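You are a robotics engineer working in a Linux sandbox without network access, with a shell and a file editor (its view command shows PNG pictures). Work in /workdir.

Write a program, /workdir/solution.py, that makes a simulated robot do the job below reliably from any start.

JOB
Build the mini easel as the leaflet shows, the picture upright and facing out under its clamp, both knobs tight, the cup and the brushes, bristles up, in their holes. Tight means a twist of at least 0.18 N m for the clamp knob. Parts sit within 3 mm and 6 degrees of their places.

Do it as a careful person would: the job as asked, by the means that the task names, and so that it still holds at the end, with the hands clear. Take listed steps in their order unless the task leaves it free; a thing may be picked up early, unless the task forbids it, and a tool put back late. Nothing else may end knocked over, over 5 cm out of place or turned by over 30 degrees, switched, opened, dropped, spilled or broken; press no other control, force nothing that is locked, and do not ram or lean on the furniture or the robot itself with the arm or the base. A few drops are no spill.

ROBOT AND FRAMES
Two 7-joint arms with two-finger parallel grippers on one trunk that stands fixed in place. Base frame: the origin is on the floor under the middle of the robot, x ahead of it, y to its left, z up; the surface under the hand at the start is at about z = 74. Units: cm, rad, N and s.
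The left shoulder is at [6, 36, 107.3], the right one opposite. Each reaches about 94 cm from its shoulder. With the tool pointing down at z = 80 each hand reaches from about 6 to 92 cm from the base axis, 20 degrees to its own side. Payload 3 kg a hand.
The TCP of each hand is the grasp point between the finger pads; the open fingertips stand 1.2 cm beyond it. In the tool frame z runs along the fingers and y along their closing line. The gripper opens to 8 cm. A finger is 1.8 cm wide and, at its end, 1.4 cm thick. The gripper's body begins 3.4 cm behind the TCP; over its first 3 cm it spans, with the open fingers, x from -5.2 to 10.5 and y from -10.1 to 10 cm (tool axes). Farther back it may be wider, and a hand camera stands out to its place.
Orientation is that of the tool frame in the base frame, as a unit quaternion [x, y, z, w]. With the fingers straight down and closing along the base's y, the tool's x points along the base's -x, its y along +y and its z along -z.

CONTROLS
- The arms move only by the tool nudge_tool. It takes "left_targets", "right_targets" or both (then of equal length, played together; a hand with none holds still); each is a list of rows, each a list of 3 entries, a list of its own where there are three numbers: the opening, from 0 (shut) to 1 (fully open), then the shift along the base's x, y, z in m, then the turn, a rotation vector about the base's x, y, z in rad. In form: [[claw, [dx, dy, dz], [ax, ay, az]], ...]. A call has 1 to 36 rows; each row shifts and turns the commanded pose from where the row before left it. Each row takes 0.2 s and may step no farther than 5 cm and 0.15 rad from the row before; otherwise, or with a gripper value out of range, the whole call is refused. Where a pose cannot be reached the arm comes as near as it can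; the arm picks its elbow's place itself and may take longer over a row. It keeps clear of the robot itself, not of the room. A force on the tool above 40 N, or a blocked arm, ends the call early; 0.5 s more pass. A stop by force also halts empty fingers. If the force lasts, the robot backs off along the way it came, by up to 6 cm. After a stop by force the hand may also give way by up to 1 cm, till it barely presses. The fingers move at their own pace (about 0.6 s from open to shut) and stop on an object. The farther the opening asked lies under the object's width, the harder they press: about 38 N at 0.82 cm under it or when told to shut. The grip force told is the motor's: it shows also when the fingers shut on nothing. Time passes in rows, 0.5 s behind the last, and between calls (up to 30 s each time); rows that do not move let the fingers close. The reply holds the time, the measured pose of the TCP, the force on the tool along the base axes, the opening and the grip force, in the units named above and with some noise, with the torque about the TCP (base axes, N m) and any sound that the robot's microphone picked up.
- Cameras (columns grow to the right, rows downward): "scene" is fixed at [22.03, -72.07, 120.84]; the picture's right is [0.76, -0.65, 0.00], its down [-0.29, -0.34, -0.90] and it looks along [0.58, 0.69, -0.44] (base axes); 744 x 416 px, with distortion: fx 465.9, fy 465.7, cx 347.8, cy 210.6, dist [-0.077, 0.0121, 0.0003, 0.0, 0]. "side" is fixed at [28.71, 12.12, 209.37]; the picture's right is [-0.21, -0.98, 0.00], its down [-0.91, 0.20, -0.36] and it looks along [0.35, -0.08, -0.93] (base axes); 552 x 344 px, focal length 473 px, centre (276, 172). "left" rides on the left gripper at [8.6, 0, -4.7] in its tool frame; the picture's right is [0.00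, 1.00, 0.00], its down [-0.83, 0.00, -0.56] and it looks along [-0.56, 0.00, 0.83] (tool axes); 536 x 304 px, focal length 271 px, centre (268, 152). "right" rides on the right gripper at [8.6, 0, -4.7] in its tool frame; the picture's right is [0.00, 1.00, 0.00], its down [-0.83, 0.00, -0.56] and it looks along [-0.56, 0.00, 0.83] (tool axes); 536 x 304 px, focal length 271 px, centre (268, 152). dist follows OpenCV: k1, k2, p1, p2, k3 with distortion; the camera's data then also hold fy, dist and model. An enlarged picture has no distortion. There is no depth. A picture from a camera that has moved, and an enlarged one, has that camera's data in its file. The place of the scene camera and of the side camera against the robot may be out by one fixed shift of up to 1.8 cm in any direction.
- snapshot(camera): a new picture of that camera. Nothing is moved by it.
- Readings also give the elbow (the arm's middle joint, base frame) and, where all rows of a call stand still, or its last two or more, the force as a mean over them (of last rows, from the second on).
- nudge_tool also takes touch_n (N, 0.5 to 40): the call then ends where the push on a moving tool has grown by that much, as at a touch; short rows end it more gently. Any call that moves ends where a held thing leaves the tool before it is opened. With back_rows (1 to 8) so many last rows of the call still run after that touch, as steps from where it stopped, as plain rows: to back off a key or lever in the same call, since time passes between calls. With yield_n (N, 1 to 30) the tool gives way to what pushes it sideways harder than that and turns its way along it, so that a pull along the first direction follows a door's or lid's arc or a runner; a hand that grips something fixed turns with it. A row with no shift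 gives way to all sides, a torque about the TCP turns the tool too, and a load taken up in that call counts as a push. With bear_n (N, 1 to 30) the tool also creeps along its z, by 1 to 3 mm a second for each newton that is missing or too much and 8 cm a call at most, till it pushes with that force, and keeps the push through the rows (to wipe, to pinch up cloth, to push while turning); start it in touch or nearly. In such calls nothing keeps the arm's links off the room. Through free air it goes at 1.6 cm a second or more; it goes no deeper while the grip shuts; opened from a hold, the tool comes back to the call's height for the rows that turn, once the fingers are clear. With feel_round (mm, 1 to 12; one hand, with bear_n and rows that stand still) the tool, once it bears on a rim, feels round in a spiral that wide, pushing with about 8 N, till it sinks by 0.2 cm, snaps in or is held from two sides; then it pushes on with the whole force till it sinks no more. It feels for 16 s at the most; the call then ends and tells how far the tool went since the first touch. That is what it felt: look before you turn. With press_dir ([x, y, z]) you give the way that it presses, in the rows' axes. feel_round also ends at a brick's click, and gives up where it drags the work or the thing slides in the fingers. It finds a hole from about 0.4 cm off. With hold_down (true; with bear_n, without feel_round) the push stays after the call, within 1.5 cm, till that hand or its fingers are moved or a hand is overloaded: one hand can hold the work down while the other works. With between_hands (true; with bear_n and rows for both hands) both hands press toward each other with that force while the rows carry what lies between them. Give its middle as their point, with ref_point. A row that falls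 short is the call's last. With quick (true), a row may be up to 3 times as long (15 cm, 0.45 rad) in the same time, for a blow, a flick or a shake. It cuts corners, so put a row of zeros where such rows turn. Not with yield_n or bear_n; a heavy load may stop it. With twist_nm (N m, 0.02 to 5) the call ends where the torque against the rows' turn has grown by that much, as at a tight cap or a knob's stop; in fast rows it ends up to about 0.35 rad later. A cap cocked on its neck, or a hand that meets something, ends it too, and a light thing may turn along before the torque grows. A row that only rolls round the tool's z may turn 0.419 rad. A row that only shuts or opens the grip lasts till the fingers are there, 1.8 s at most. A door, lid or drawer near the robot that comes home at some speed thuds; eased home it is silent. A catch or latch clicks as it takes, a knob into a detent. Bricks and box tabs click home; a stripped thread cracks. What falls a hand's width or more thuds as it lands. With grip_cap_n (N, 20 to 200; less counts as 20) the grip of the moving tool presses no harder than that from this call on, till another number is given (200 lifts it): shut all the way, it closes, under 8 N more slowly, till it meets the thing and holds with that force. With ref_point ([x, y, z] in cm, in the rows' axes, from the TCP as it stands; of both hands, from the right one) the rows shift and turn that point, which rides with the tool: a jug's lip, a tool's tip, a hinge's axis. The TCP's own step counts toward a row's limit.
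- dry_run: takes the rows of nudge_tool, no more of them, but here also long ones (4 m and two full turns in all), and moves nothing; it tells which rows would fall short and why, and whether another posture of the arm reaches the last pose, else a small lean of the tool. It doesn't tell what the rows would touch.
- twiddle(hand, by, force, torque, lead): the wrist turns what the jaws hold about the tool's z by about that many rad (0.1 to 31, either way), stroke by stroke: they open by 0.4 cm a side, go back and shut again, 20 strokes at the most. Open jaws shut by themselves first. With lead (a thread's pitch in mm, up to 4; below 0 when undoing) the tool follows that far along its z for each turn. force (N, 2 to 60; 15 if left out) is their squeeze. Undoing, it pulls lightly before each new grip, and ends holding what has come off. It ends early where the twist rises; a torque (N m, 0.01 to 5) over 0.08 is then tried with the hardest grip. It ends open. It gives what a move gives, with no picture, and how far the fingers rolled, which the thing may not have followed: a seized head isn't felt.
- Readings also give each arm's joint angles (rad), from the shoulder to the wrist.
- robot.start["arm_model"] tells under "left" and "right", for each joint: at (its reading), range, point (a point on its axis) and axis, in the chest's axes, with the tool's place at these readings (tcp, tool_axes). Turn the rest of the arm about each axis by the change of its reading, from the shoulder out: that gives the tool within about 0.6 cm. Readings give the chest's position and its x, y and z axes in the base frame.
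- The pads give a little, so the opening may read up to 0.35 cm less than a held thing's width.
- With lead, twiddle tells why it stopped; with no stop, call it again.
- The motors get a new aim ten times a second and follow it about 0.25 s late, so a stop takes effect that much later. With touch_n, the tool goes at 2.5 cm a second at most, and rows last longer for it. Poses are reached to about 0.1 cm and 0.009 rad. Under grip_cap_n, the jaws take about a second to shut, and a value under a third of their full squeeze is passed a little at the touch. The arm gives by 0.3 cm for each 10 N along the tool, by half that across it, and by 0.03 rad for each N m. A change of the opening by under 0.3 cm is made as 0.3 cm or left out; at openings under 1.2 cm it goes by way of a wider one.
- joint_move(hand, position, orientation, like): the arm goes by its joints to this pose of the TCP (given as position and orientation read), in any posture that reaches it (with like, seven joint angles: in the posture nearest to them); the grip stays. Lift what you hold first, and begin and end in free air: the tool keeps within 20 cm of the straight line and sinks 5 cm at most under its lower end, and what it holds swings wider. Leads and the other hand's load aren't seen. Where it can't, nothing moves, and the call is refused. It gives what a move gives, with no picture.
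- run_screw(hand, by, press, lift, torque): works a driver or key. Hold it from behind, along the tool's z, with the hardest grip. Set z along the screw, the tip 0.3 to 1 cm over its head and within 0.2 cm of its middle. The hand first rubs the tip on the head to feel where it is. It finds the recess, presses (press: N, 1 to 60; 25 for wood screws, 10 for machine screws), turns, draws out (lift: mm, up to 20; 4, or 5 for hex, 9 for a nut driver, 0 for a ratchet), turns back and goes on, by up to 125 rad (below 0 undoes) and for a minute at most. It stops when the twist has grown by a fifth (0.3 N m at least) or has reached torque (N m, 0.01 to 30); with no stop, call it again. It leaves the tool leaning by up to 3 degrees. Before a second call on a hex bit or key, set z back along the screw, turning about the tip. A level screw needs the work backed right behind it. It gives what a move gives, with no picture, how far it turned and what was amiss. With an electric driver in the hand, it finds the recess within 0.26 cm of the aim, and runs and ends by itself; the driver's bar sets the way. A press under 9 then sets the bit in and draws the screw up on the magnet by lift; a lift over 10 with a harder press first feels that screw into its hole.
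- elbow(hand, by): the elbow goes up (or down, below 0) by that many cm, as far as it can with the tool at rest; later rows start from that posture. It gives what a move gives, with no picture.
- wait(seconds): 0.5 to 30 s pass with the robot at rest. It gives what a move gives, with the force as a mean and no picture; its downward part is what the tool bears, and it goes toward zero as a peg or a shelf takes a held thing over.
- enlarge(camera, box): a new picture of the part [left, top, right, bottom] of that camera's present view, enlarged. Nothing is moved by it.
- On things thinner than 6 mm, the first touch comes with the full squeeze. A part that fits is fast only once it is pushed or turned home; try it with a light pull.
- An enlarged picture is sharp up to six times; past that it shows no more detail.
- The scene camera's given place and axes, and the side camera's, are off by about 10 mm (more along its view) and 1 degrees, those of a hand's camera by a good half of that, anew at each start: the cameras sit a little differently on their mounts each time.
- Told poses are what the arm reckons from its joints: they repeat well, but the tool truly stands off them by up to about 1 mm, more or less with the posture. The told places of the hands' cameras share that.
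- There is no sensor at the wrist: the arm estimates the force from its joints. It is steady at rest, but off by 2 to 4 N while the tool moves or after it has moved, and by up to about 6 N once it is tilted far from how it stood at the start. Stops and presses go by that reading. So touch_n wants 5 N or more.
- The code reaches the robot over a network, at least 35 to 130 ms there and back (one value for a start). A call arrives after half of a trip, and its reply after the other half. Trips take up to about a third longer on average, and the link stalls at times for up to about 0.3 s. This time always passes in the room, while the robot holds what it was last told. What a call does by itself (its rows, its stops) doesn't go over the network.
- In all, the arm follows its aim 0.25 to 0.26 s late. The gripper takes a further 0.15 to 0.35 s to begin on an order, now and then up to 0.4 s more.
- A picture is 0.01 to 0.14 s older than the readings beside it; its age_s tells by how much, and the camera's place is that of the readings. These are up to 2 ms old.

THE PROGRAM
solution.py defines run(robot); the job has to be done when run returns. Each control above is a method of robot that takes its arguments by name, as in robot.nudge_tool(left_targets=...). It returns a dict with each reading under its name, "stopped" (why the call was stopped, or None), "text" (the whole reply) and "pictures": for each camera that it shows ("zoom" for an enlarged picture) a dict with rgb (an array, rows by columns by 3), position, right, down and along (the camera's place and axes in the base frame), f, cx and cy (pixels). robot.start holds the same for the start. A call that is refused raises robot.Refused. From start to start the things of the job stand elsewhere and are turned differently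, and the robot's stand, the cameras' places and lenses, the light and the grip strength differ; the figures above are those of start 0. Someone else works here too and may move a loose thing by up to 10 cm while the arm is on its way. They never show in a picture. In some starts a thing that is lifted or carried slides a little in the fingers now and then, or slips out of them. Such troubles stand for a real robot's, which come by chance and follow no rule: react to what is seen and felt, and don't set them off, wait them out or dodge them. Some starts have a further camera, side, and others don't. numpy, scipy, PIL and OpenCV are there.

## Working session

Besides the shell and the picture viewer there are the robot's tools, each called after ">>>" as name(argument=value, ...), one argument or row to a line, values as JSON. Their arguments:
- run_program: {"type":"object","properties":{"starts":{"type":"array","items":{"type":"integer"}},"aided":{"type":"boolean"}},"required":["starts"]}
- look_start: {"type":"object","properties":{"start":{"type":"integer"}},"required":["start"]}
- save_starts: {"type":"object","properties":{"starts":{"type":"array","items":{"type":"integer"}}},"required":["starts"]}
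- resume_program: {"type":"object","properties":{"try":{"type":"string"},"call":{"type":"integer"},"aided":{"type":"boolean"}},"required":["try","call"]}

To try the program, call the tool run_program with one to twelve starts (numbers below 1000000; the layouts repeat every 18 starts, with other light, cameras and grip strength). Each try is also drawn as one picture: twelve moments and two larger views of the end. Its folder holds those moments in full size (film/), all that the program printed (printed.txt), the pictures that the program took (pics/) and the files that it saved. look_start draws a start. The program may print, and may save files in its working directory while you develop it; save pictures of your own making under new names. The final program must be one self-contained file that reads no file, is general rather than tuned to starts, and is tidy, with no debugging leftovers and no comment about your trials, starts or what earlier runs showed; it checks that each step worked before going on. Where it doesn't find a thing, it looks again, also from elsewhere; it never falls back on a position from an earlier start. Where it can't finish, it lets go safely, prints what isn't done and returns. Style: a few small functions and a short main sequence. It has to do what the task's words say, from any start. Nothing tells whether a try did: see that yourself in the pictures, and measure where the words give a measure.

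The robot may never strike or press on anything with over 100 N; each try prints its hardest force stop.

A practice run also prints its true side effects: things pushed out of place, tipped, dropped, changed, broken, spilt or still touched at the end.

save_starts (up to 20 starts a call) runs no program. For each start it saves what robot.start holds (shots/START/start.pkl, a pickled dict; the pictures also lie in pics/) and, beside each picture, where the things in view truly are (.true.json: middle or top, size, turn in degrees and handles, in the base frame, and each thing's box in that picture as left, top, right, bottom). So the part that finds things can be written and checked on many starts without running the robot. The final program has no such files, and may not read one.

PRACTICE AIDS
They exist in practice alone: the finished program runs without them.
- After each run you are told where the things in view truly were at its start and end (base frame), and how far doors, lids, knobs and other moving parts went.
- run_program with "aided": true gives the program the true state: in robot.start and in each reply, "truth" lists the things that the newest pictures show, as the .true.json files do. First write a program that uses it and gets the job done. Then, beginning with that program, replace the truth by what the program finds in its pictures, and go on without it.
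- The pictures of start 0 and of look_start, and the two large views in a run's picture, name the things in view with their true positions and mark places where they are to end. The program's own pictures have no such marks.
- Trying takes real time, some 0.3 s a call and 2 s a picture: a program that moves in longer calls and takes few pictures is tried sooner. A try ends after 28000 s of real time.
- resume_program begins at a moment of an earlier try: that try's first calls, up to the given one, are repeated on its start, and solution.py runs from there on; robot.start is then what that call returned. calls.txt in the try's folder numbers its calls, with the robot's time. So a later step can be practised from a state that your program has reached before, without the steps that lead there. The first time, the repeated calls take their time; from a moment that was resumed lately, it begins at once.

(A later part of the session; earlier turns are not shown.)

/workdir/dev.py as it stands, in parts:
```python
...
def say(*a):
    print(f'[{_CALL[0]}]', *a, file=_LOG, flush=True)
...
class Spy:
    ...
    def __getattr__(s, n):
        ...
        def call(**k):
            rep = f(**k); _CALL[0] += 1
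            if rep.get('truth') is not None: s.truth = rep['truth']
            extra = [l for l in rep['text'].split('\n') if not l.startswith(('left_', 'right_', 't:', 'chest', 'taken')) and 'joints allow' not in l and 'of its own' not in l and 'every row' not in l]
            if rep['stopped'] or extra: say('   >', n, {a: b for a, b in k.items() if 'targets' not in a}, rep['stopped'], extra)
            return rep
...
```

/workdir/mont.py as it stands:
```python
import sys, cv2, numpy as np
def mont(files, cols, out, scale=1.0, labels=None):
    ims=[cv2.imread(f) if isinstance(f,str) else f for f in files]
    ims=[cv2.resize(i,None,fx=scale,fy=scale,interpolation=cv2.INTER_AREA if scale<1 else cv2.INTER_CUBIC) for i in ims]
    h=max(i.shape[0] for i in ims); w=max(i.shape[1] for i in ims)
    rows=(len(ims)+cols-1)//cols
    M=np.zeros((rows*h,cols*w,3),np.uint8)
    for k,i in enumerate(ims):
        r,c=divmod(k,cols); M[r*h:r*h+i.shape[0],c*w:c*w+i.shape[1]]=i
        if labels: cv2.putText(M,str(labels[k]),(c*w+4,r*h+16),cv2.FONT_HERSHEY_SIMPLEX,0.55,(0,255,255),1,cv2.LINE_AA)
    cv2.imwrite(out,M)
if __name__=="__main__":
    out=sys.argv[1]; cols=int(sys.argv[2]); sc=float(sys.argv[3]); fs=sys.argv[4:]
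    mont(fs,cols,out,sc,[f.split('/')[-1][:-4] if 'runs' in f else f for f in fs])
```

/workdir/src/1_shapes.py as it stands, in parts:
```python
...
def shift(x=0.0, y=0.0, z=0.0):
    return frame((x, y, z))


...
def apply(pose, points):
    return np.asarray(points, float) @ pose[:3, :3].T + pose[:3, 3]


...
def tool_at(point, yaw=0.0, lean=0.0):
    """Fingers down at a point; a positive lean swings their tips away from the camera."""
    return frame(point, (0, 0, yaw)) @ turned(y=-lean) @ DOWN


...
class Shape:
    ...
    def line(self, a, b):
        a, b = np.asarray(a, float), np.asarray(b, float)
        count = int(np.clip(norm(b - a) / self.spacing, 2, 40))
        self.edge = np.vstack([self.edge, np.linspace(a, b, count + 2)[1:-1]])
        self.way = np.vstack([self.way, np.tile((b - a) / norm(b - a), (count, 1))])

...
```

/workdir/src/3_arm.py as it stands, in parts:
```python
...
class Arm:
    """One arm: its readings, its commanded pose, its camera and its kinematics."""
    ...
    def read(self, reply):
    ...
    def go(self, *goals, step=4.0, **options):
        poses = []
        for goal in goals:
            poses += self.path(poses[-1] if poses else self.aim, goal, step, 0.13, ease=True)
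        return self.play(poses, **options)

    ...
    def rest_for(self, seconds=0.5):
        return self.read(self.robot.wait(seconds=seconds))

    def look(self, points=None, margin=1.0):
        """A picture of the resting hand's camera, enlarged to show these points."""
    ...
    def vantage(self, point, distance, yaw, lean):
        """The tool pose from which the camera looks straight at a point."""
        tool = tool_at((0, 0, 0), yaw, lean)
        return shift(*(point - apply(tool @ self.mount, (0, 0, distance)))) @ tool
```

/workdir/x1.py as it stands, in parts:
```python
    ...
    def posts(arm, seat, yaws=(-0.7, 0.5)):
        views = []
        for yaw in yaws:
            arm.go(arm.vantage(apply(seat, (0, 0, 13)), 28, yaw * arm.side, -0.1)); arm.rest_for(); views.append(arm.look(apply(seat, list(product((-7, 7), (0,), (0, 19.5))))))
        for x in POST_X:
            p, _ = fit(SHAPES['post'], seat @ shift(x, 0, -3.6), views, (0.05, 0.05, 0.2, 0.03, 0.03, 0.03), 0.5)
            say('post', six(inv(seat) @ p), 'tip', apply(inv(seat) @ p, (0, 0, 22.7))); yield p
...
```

```bash
cd /workdir; ls runs runs/009_start2 runs/009_start2/pics runs/009_start2/film | head -120; grep -v "stops so far" runs/009_start2/log.txt | cut -c1-220 | head -50
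```

```text
runs:
001_start0
003_start1
004_start1
005_start1
006_start2
008_start2
009_start2

runs/009_start2:
calls.txt
film
film.png
fit001_base.jpg
fit002_base.jpg
fit003_base.jpg
fit004_post.jpg
fit005_post.jpg
fit006_post.jpg
fit007_post.jpg
fit008_post.jpg
fit009_post.jpg
fit010_spacer.jpg
fit011_spacer.jpg
fit012_spacer.jpg
fit013_spacer.jpg
fit014_post.jpg
fit015_post.jpg
fit016_ledge.jpg
fit017_ledge.jpg
log.txt
pics
printed.txt
solution.py
state.pkl

runs/009_start2/film:
00_0s.png
01_25s.png
02_49s.png
03_68s.png
04_87s.png
05_104s.png
06_126s.png
07_150s.png
08_180s.png
09_212s.png
10_253s.png
11_298s.png

runs/009_start2/pics:
000_left.json
000_left.png
000_right.json
000_right.png
000_scene.json
000_scene.png
000_side.json
000_side.png
005_zoom.json
005_zoom.png
008_zoom.json
008_zoom.png
012_zoom.json
012_zoom.png
015_zoom.json
015_zoom.png
019_zoom.json
019_zoom.png
024_zoom.json
024_zoom.png
033_zoom.json
033_zoom.png
040_zoom.json
040_zoom.png
044_zoom.json
044_zoom.png
048_zoom.json
048_zoom.png
052_zoom.json
052_zoom.png
058_zoom.json
058_zoom.png
064_zoom.json
064_zoom.png
065_zoom.json
065_zoom.png
066_zoom.json
066_zoom.png
083_zoom.json
083_zoom.png
087_zoom.json
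087_zoom.png
093_zoom.json
093_zoom.png
099_zoom.json
099_zoom.png
100_zoom.json
100_zoom.png
101_zoom.json
101_zoom.png
119_zoom.json
119_zoom.png
123_zoom.json
123_zoom.png
127_zoom.json
127_zoom.png
146_zoom.json
146_zoom.png
149_zoom.json
149_zoom.png
151_zoom.json
151_zoom.png
155_zoom.json
155_zoom.png
159_zoom.json
159_zoom.png
171_zoom.json
171_zoom.png
174_zoom.json
[20]   fit#1 base share 0.94 moved [-0.05 -0.05 -0.04  0.    0.    0.2 ] at [49.45  8.25 73.96]
[20]   fit#2 base share 0.94 moved [ 0.    0.   -0.    0.    0.    0.01] at [49.45  8.25 73.96]
[20] mount [ 0.42 -0.68 -0.92 -0.11 -0.16 -0.24]
[23] at block pose-aim [-0.05  0.08 -0.03  0.14  0.06  0.  ] pos [52.61  8.49 77.51] F [ 0.4 -1.6  0.5] w 5.99 q [ 0.04  0.62  0.46  2.11 -0.29  0.64 -0.8 ]
[24] gripped pose-aim [-0.06  0.03 -0.04  0.14  0.06  0.  ] pos [52.57  8.47 77.53] F [-1.2 -1.9  1. ] w 3.4 q [ 0.04  0.62  0.46  2.11 -0.29  0.64 -0.8 ]
[26] lifted pose-aim [-0.01  0.02 -0.04 -0.18  0.04  0.  ] pos [52.55  8.52 83.53] F [ 3.   0.6 -5.6] w 3.4 q [-0.02  0.48  0.52  2.14 -0.21  0.73 -0.83]
[27]    TRUE {'name': 'easel base', 'centre': [49.5, 8.3, 82.7], 'yaw': -85.0, 'tilt': 0, 'foot_top_z': [79.9, 85.5]}
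[30]    > nudge_tool {'touch_n': 8} stopped in row 7 (left hand): the force on the tool changed by as much as was asked; the commanded pose now lies on the row's line, as far along as the tool got ["stopped in row 7 (lef
[30] stopped in row 7 (left hand): the force on the tool changed by as much as was asked; the commanded pose now lies on the row's line, as far along as the tool got
[30] down pose-aim [ 0.  0.  0.  0.  0. -0.] pos [52.12  6.99 77.53] F [ 2.3  0.4 -3.2] w 3.4 q [ 0.06  0.63  0.47  2.09 -0.32  0.66 -0.83]
[33]    TRUE {'name': 'easel base', 'centre': [49.1, 7.0, 76.7], 'yaw': -90.0, 'tilt': 0, 'foot_top_z': [74.0, 79.4]}
[36]   fit#3 base share 0.91 moved [-0.04  0.07  0.   -0.   -0.    0.11] at [49.07  7.04 73.96]
[42]   fit#4 post share 0.81 moved [-0.01  0.    0.06 -0.12  0.02  0.07] at [57.6  44.01 74.42]
[45] at post pose-aim [-0.02 -0.07 -0.02 -0.02  0.22  0.06] pos [57.68 43.95 94.24] F [ 0.1 -0.4  1.5] w 4.0 q [-0.21  0.11  0.06  2.29 -0.01  0.75  0.1 ]
[46] gripped pose-aim [ 0.   -0.07 -0.02 -0.02  0.22  0.17] pos [57.66 43.94 94.24] F [ 0.1 -0.5  1.6] w 1.54 q [-0.21  0.11  0.06  2.29 -0.01  0.75  0.1 ]
[48] lifted pose-aim [ 0.03 -0.09 -0.02 -0.02  0.22  0.17] pos [ 57.63  43.92 103.24] F [-0.5 -0.3 -0.8] w 1.54 q [-0.21 -0.03  0.05  2.21  0.    0.97  0.09]
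[53]   fit#5 post share 0.91 moved [-0.08  0.08  0.04  0.4   0.18 -0.06] at [52.71 13.   80.6 ]
[54] grasp [   0.01    0.06   19.76  127.29 -127.09    0.66]
[62] above pose-aim [-0.02  0.02 -0.02 -0.21  0.05 -0.03] pos [56.01 13.06 98.93] F [ 2.1 -0.3  1. ] w 1.54 q [0.1  0.2  0.32 2.02 0.02 1.11 0.42]
[63]    > nudge_tool {'touch_n': 8} stopped in row 19 (left hand): the force on the tool changed by as much as was asked; the commanded pose now lies on the row's line, as far along as the tool got ["stopped in row 19 (l
[63] depth [ 0.    0.13 -3.47  0.17 -0.02  0.01] [ 1.5 -0.1  1.8] stopped in row 19 (left hand): the force on the tool changed by as much as was asked; the commanded pose now lies on the row's line, as far along as the t
[71]   fit#6 post share 0.16 moved [ 0.22 -0.01  0.   -0.24 -0.24 -0.56] at [59.04 38.48 74.36]
[74] at post pose-aim [ 0. -0.  0.  0.  0.  0.] pos [59.48 38.39 96.14] F [ 0.1 -2.3 40.1] w 4.08 q [-0.25  0.1   0.2   2.25  0.    0.77  0.18]
[75] gripped pose-aim [ 0.  0. -0.  0.  0.  0.] pos [59.58 38.52 96.41] F [0.2 0.2 6.8] w 0.51 q [-0.25  0.1   0.2   2.25 -0.01  0.78  0.18]
[77] lifted pose-aim [-0.02 -0.07  0.11  0.3   0.06 -0.11] pos [ 59.14  38.52 103.05] F [ 0.9 -0.5 -0.1] w 0.49 q [-0.25  0.    0.2   2.18  0.01  0.97  0.18]
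[82]   fit#7 post share 0.36 moved [ 0.16 -0.47  0.01 -1.24 -0.4   0.11] at [52.56  0.49 81.44]
[83] grasp [  -0.02    0.04   19.8  -126.84  126.93    1.85]
[93] above pose-aim [-0.02  0.02  0.01  0.12  0.11 -0.11] pos [ 56.48   0.83 100.87] F [ 0.8 -2.6  1.8] w 0.49 q [ 0.18  0.35  0.45  1.78 -0.07  1.15  0.65]
[94] depth [ 0.54  0.52  2.36  0.98 -0.78 -0.  ] [ 1.8 -2.5  2. ] stopped in row 3 (left hand): the force on the tool changed by as much as was asked; the commanded pose now lies on the row's line, as far along as the to
[102]   fit#8 post share 0.10 moved [-0.    0.   -0.   -0.18  0.75 -0.11] at [51.8  13.04 75.52]
[102] post [-6.    0.   -3.6  -0.18  0.75 -0.11] tip [-5.7   0.07 19.1 ]
[102]   fit#9 post share 0.09 moved [0.   0.   0.02 0.06 0.54 0.  ] at [51.83  1.04 75.54]
[102] post [ 6.    0.   -3.58  0.06  0.54  0.  ] tip [ 6.22 -0.02 19.12]
[106]   fit#10 spacer share 0.81 moved [ 0.01 -0.01 -0.    0.   -0.    0.33] at [34.41 -4.31 73.96]
[117] at spacer pose-aim [ 0.02  0.04 -0.06 -0.11 -0.12  0.27] pos [34.38 -4.27 75.42] F [ 3.  -1.   0.5] w 5.0 q [ 0.51  0.55  0.36  2.34 -0.6   0.34  1.43]
[118] gripped pose-aim [ 0.03  0.03 -0.02 -0.11 -0.12  0.27] pos [34.38 -4.28 75.38] F [ 2.9 -0.6  0.7] w 0.0 q [ 0.51  0.55  0.35  2.34 -0.6   0.33  1.43]
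[122]   fit#11 spacer share 0.14 moved [ 0.03  0.    0.09 -0.    0.38 -0.01] at [56.13 12.77 99.76]
[124] above pose-aim [-0.03  0.02 -0.02  0.26  0.07  0.08] pos [56.09 12.75 99.47] F [ 2.4 -0.6  1.1] w 0.0 q [ 0.04  0.2   0.39  2.01 -0.01  1.11  0.44]
[126] depth [ 0.13 -0.03 -2.25 -0.26  0.07 -0.09] [ 0.7 -0.5  0.8] None
[130]    TRUE {'name': 'spacer block', 'centre': [41.0, -9.1, 75.1], 'yaw': -87.0, 'tilt': 0, 'foot_top_z': [74.0, 76.2]}
[130]    TRUE {'name': 'spacer block', 'centre': [66.0, 19.6, 75.1], 'yaw': -120.0, 'tilt': 0, 'foot_top_z': [74.0, 76.2]}
[134]   fit#12 spacer share 0.80 moved [-0.07  0.04 -0.    0.   -0.    0.19] at [65.96 19.67 73.96]
[139] at spacer pose-aim [-0.01  0.01 -0.03  0.    0.   -0.15] pos [65.98 19.67 75.39] F [ 0.6 -0.2  0.9] w 5.0 q [ 0.02  0.75  0.24  1.89 -0.32  0.54 -0.04]
[140] gripped pose-aim [-0.01  0.01 -0.03  0.    0.   -0.15] pos [65.98 19.67 75.39] F [ 0.6 -0.2  0.9] w 2.97 q [ 0.02  0.75  0.24  1.89 -0.32  0.54 -0.04]
[144]   fit#13 spacer share 1.00 moved [ 0.06  0.01  0.07  0.01 -0.26 -0.12] at [56.15  0.78 99.73]
[146] above pose-aim [-0.    0.02  0.03  0.2  -0.1  -0.13] pos [55.97  0.82 99.49] F [ 1.7 -0.9  1.1] w 2.97 q [ 0.18  0.38  0.46  1.78 -0.07  1.17  0.66]
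[148] depth [ 0.13 -0.07 -2.26 -0.19 -0.1   0.02] [ 1.1 -1.   0.1] None
[152]    TRUE {'name': 'spacer block', 'centre': [41.0, -9.1, 75.1], 'yaw': -87.0, 'tilt': 0, 'foot_top_z': [74.0, 76.2]}
[152]    TRUE {'name': 'spacer block', 'centre': [72.1, 23.6, 75.1], 'yaw': -147.0, 'tilt': 0, 'foot_top_z': [74.0, 76.2]}
[158]   fit#14 post share 0.10 moved [-0.   -0.   -0.    0.15  0.58 -0.04] at [51.8  13.04 75.52]
```

View /workdir/runs/009_start2/fit006_post.jpg

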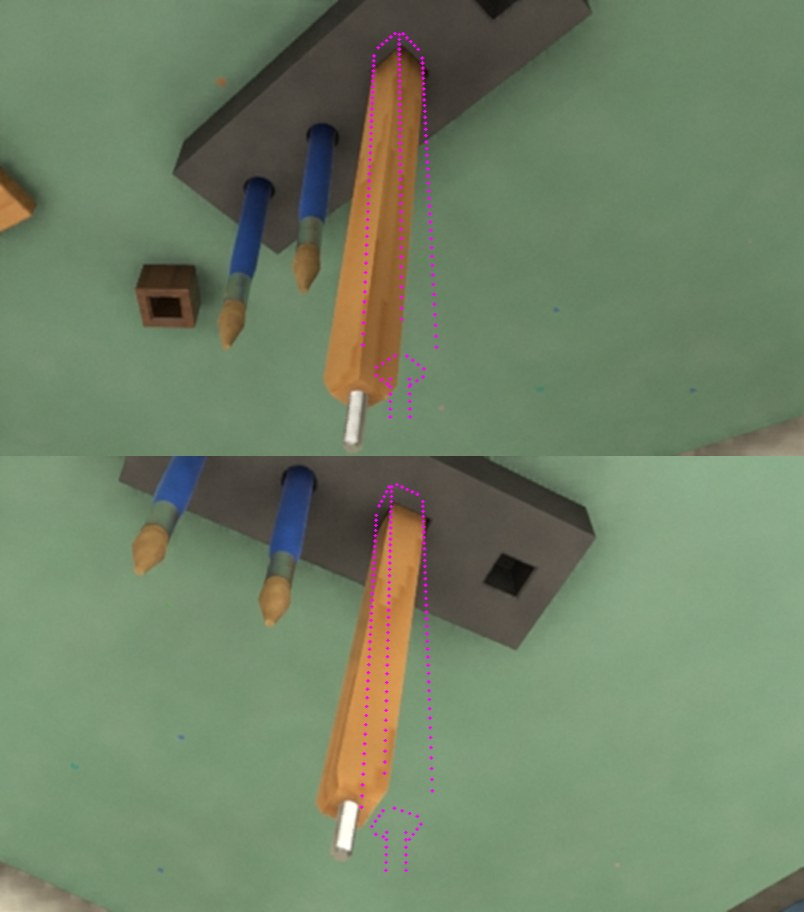

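```bash
cd /workdir; sed -n 40,76p runs/009_start2/calls.txt | cut -c1-160; python3 mont.py view/a.png 3 0.7 runs/009_start2/film/0[1-4]*.png runs/009_start2/pics/058_zoom.png runs/009_start2/pics/064_zoom.png runs/009_start2/pics/048_zoom.png runs/009_start2/pics/083_zoom.png runs/009_start2/pics/093_zoom.png
```

```text
40 73.4 s nudge_tool
41 74.5 s wait
42 74.6 s enlarge
43 75.8 s nudge_tool
44 77.8 s nudge_tool
45 80.2 s nudge_tool
46 81.4 s nudge_tool
47 81.5 s enlarge
48 83.9 s nudge_tool
49 86.9 s nudge_tool
50 87.7 s nudge_tool
51 88.8 s wait
52 88.9 s enlarge
53 89.0 s enlarge
54 89.2 s enlarge
55 90.2 s nudge_tool
56 91.3 s wait
57 92.5 s nudge_tool
58 93.5 s wait
59 94.7 s nudge_tool
60 95.8 s wait
61 97.0 s nudge_tool
62 98.1 s wait
63 102.6 s nudge_tool
64 103.8 s nudge_tool
65 105.0 s nudge_tool
66 108.0 s nudge_tool
67 109.0 s wait
68 109.1 s enlarge
69 112.9 s nudge_tool
70 114.0 s wait
71 114.1 s enlarge
72 115.0 s nudge_tool
73 117.0 s nudge_tool
74 119.3 s nudge_tool
75 120.6 s nudge_tool
76 120.7 s enlarge
```

View /workdir/view/a.png

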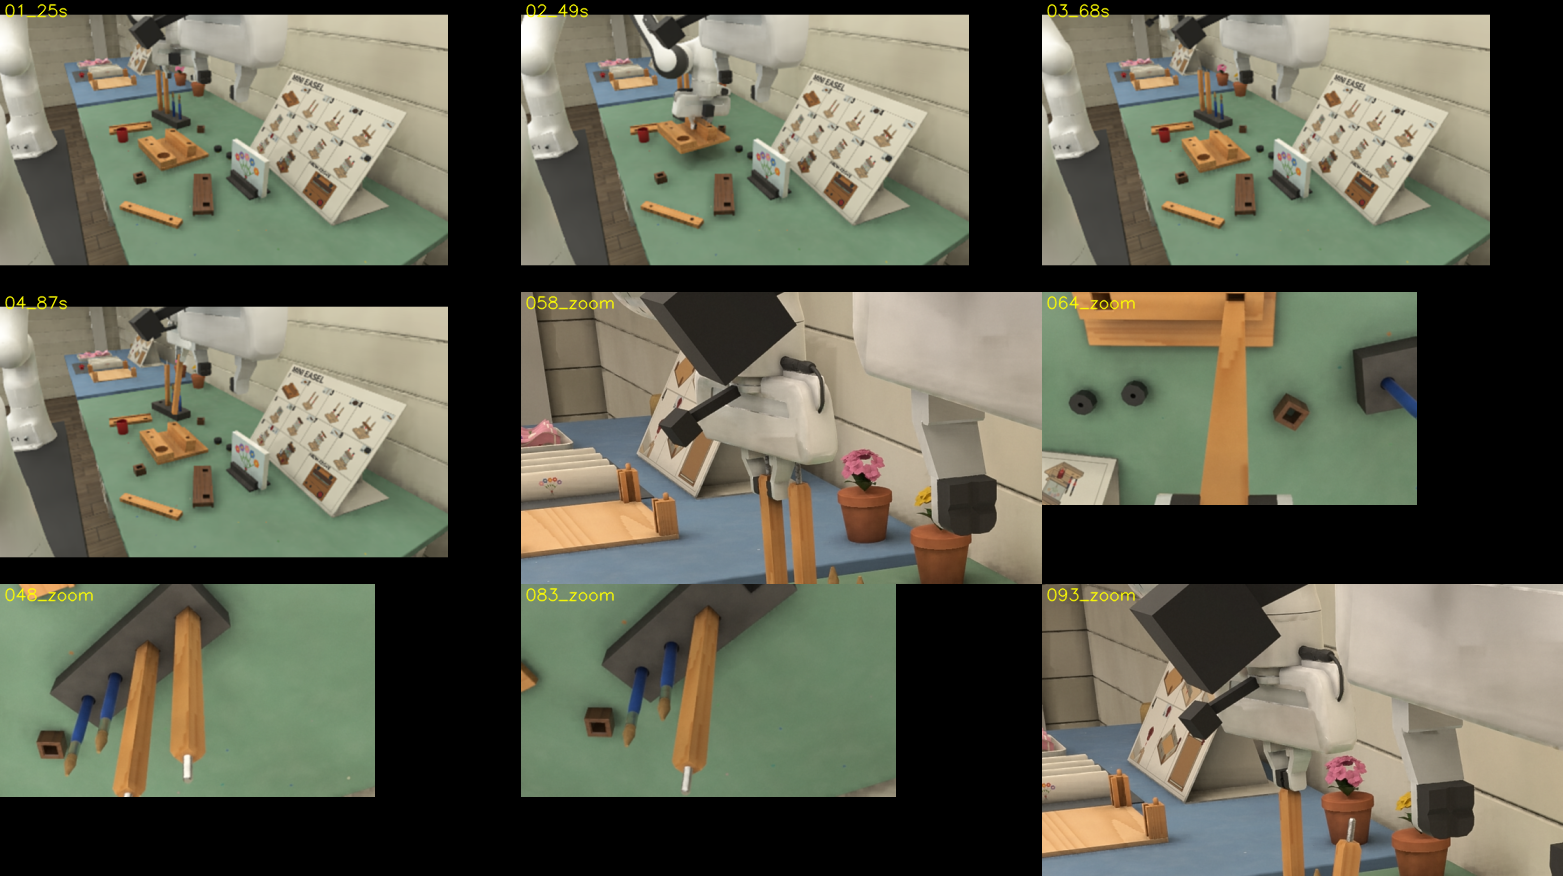

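```bash
cd /workdir
sed -i "s/and 'every row' not in l\]/and 'every row' not in l and 'stops so far' not in l and not l.startswith('stopped')]/; s/rep\['stopped'\], extra)/(rep['stopped'] or '')[:110], [e[:300] for e in extra])/" dev.py
cat > x2.py <<'E'
def run(robot):
    robot = Spy(robot); L, R = Arm(robot, 'left'), Arm(robot, 'right')
    say(robot.start['arm_model']['left'])
    L.go(shift(z=12) @ L.aim, tool_at((42, 22, 112))); R.go(shift(z=12) @ R.aim)
    out = []
    R.go(R.vantage(np.array([42, 22, 120.]), 42, 1.3, 0.9)); R.rest_for(); say(R.pose, R.joints)
    for yaw in (1.3, 1.3 - pi / 2, 1.3 - pi, 1.3 - 1.5 * pi):
        L.go(tool_at((42, 22, 112), yaw)); L.rest_for()
        for pts in ([(42, 22, 110), (42, 22, 140)], [(42, 22, 110), (42, 22, 124)]):
            v = R.look(np.array(pts, float)); out.append(dict(rgb=v.rgb, f=v.focal, c=v.centre, cam=v.camera, tool=L.pose, q=L.joints, elbow=L.reply['left_elbow']))
    pickle.dump(out, open('hand.pkl', 'wb'))
E
cat src/1_shapes.py src/2_vision.py src/3_arm.py dev.py x2.py > solution.py
```

```text
(no output)
```

>>> run_program(
  starts=[2],
  aided=true,
)

```text
start 2: the program ran to its end; ended at 34 s after 20 calls; force stops 0; side effects: none; picture: runs/010_start2/film.png
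truly, at the start (base frame, cm): easel base middle [49.5, 8.2, 76.7], turned -85.0 degrees; easel post middle [57.6, 44.0, 85.7], turned -76.0 degrees; spacer block middle [34.4, -4.3, 75.1], turned -88.0 degrees; stubby brush middle [60.2, 33.8, 81.1], turned -76.0 degrees; easel post middle [59.0, 38.7, 85.7], turned -76.0 degrees; spacer block middle [66.0, 19.6, 75.1], turned -120.0 degrees; stubby brush middle [61.2, 29.4, 81.1], turned -76.0 degrees; canvas ledge middle [41.4, 34.8, 74.9], turned 171.0 degrees; posy canvas middle [61.0, -20.9, 80.1], turned -89.0 degrees; canvas clamp middle [47.6, -19.2, 74.8], turned -116.0 degrees; top rail middle [32.4, -20.9, 74.6], turned 128.0 degrees; dipping cup middle [36.2, 25.8, 76.4], turned 90.0 degrees; clamp knob middle [63.6, 1.3, 74.9], turned -50.0 degrees; clamp knob middle [64.9, -5.0, 74.9], turned 171.0 degrees; parts holder middle [59.4, 36.7, 75.5], turned -76.0 degrees; canvas holder middle [61.0, -20.9, 75.3], turned -89.0 degrees
truly, at the end (base frame, cm): easel base middle [49.5, 8.2, 76.7], turned -85.0 degrees; easel post middle [57.6, 44.0, 85.7], turned -76.0 degrees; spacer block middle [34.4, -4.3, 75.1], turned -88.0 degrees; stubby brush middle [60.2, 33.8, 81.1], turned -76.0 degrees; easel post middle [59.0, 38.7, 85.7], turned -76.0 degrees; spacer block middle [66.0, 19.6, 75.1], turned -120.0 degrees; stubby brush middle [61.2, 29.4, 81.1], turned -76.0 degrees; canvas ledge middle [41.4, 34.8, 74.9], turned 171.0 degrees; posy canvas middle [61.0, -20.9, 80.1], turned -89.0 degrees; canvas clamp middle [47.6, -19.2, 74.8], turned -116.0 degrees; top rail middle [32.4, -20.9, 74.6], turned 128.0 degrees; dipping cup middle [36.2, 25.8, 76.4], turned 90.0 degrees; clamp knob middle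 [63.6, 1.3, 74.9], turned -50.0 degrees; clamp knob middle [64.9, -5.0, 74.9], turned 171.0 degrees; parts holder middle [59.4, 36.7, 75.5], turned -76.0 degrees
```

```bash
cd /workdir; cut -c1-1200 runs/010_start2/log.txt | head -5; cat > t1.py <<'E'
exec(open('src/1_shapes.py').read())
import pickle
out = pickle.load(open('runs/010_start2/hand.pkl','rb'))
ims=[]
for o in out[:]:
    k=1.3
    im = cv2.resize(o['rgb'][...,::-1],None,fx=k,fy=k,interpolation=cv2.INTER_CUBIC)
    def px(P):
        s = apply(inv(o['cam'])@o['tool'],P); return ((o['f']*s[:,:2]/s[:,2:]+o['c']+.5)*k-.5)
    # grid in plane facing the camera
    d = (inv(o['tool'])@o['cam'])[:3,3]; ax = 0 if abs(d[1])>abs(d[0]) else 1
    for a in range(-12,13,2):
        P=np.zeros((2,3)); P[:,ax]=a; P[:,2]=(2,-30); u=px(P).astype(int)
        cv2.line(im,tuple(u[0].tolist()),tuple(u[1].tolist()),(0,0,255) if a%10==0 else (255,128,0),1); cv2.putText(im,'xy'[ax]+str(a),tuple(u[0].tolist()),0,0.35,(0,0,0))
    for z in range(2,-31,-2):
        P=np.zeros((2,3)); P[:,ax]=(-12,12); P[:,2]=z; u=px(P).astype(int)
        cv2.line(im,tuple(u[0].tolist()),tuple(u[1].tolist()),(0,0,255) if z%10==0 else (255,128,0),1)
    ims.append(im); print(np.round(d,1), o['q'])
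cv2.imwrite('view/a.png', np.vstack([np.hstack(ims[i:i+2]) for i in (0,2,4,6)]))
E
python3 t1.py
```

```text
[0] {'at': [-0.04677, -0.21118, -0.02042, 2.2595, -0.00489, 1.09397, -0.06545], 'range': [[-2.86234, 2.86234], [-1.72788, 1.72788], [-2.86234, 2.86234], [0.10472, 3.03687], [-2.86234, 2.86234], [-0.57596, 3.12414], [-3.64774, 2.07694]], 'point': [[6.0, 36.0, 0.0], [6.0, 36.0, 0.0], [-0.62, 35.69, 30.9], [7.43, 36.24, 32.63], [45.25, 38.72, 22.31], [45.25, 38.72, 22.31], [54.02, 39.29, 11.6]], 'axis': [[0.0, 0.0, -1.0], [-0.0468, 0.9989, 0.0], [0.2094, 0.0098, -0.9778], [-0.0667, 0.9978, -0.0043], [-0.8863, -0.0573, 0.4596], [-0.0645, 0.9979, 0.0001], [0.0006, 0.0, 1.0]], 'slides': [False, False, False, False, False, False, False], 'tcp': [54.01, 39.29, 1.6], 'tool_axes': [[-1.0, 0.0008, 0.0006], [0.0008, 1.0, 0.0], [-0.0006, 0.0, -1.0]]}
[4] [[ -0.17  -0.96   0.21  33.26]
 [ -0.6    0.27   0.75  -9.59]
 [ -0.78   0.    -0.62 126.82]
 [  0.     0.     0.     1.  ]] [ 0.84 -0.98 -0.17  2.67  0.5   0.74 -0.85]
[ 41.9   0.2 -11.3] [-0.148 -0.595  0.445  2.461  0.255  1.241  1.445]
[ 41.9   0.2 -11.3] [-0.148 -0.595  0.445  2.461  0.255  1.241  1.445]
[  0.  -41.9 -11.1] [ 0.178 -0.543  0.166  2.471  0.093  1.21   0.019]
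[  0.  -41.9 -11.1] [ 0.178 -0.543  0.166  2.471  0.093  1.21   0.019]
[-41.9  -0.  -11.2] [ 0.487 -0.538 -0.099  2.47  -0.058  1.21  -1.419]
[-41.9  -0.  -11.2] [ 0.487 -0.538 -0.099  2.47  -0.058  1.21  -1.419]
[ -0.1  41.9 -11.2] [ 0.799 -0.579 -0.367  2.47  -0.213  1.223 -2.847]
[ -0.1  41.9 -11.2] [ 0.799 -0.579 -0.367  2.47  -0.213  1.223 -2.847]
```

View /workdir/view/a.png

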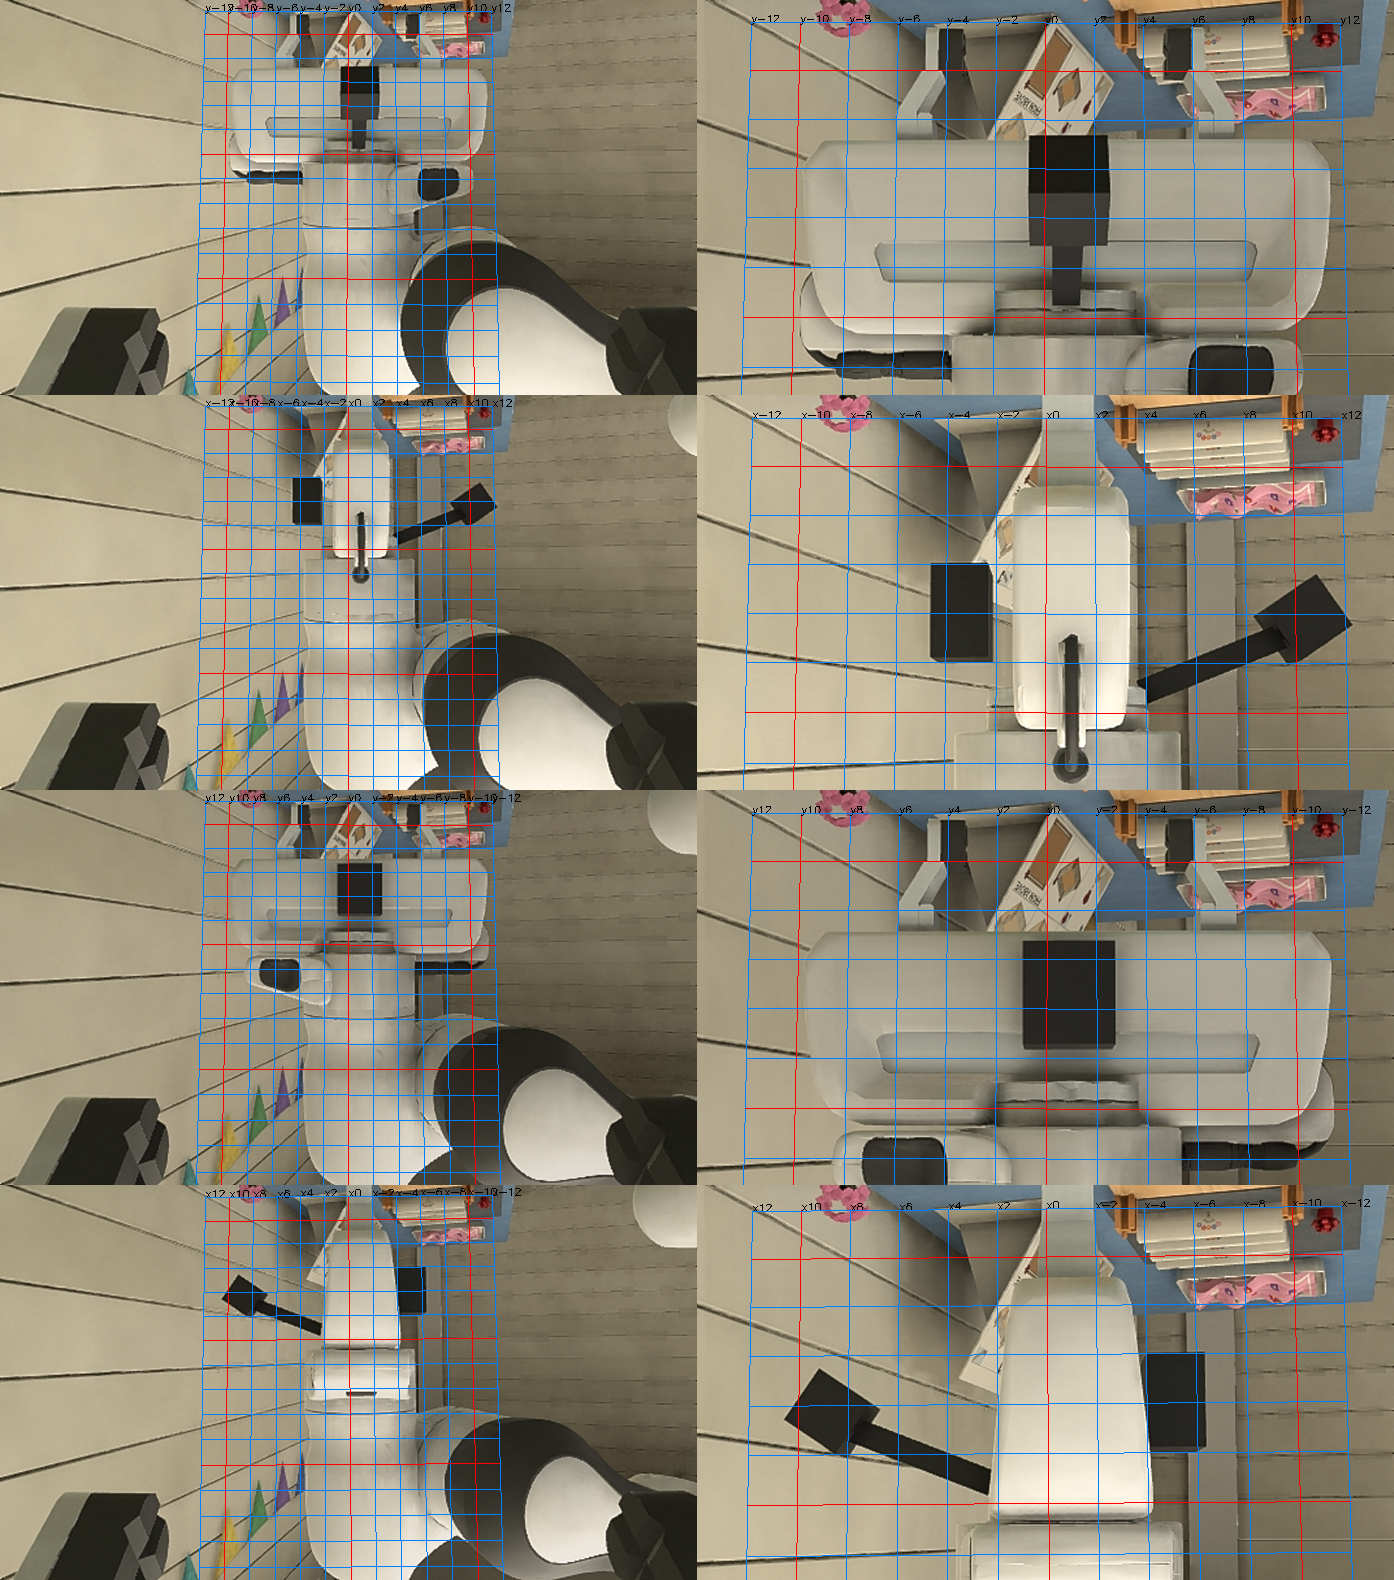

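```bash
cd /workdir
python3 - <<'E'
import json,glob
for n in (0,2,5,9):
    for f in glob.glob(f'shots/{n}/pics/*.true.json'):
        t=json.load(open(f)); t=t if isinstance(t,list) else t.get('things',t)
        l=[x for x in t if 'leaflet' in x['name']]
        if l: print(n,f[-22:],l[0]); break
E
python3 mont.py view/a.png 2 1.0 shots/2/pics/000_scene.png shots/5/pics/000_scene.png shots/2/pics/000_side.png shots/2/pics/000_right.png
```

```text
9 ics/000_side.true.json {'name': 'easel leaflet', 'centre': [97.2, -16.4, 87.3], 'size': [42.0, 19.3, 26.5], 'yaw': -96.0, 'tilt': 0, 'foot_top_z': [74.0, 100.5], 'box': [188, 0, 336, 111]}
```

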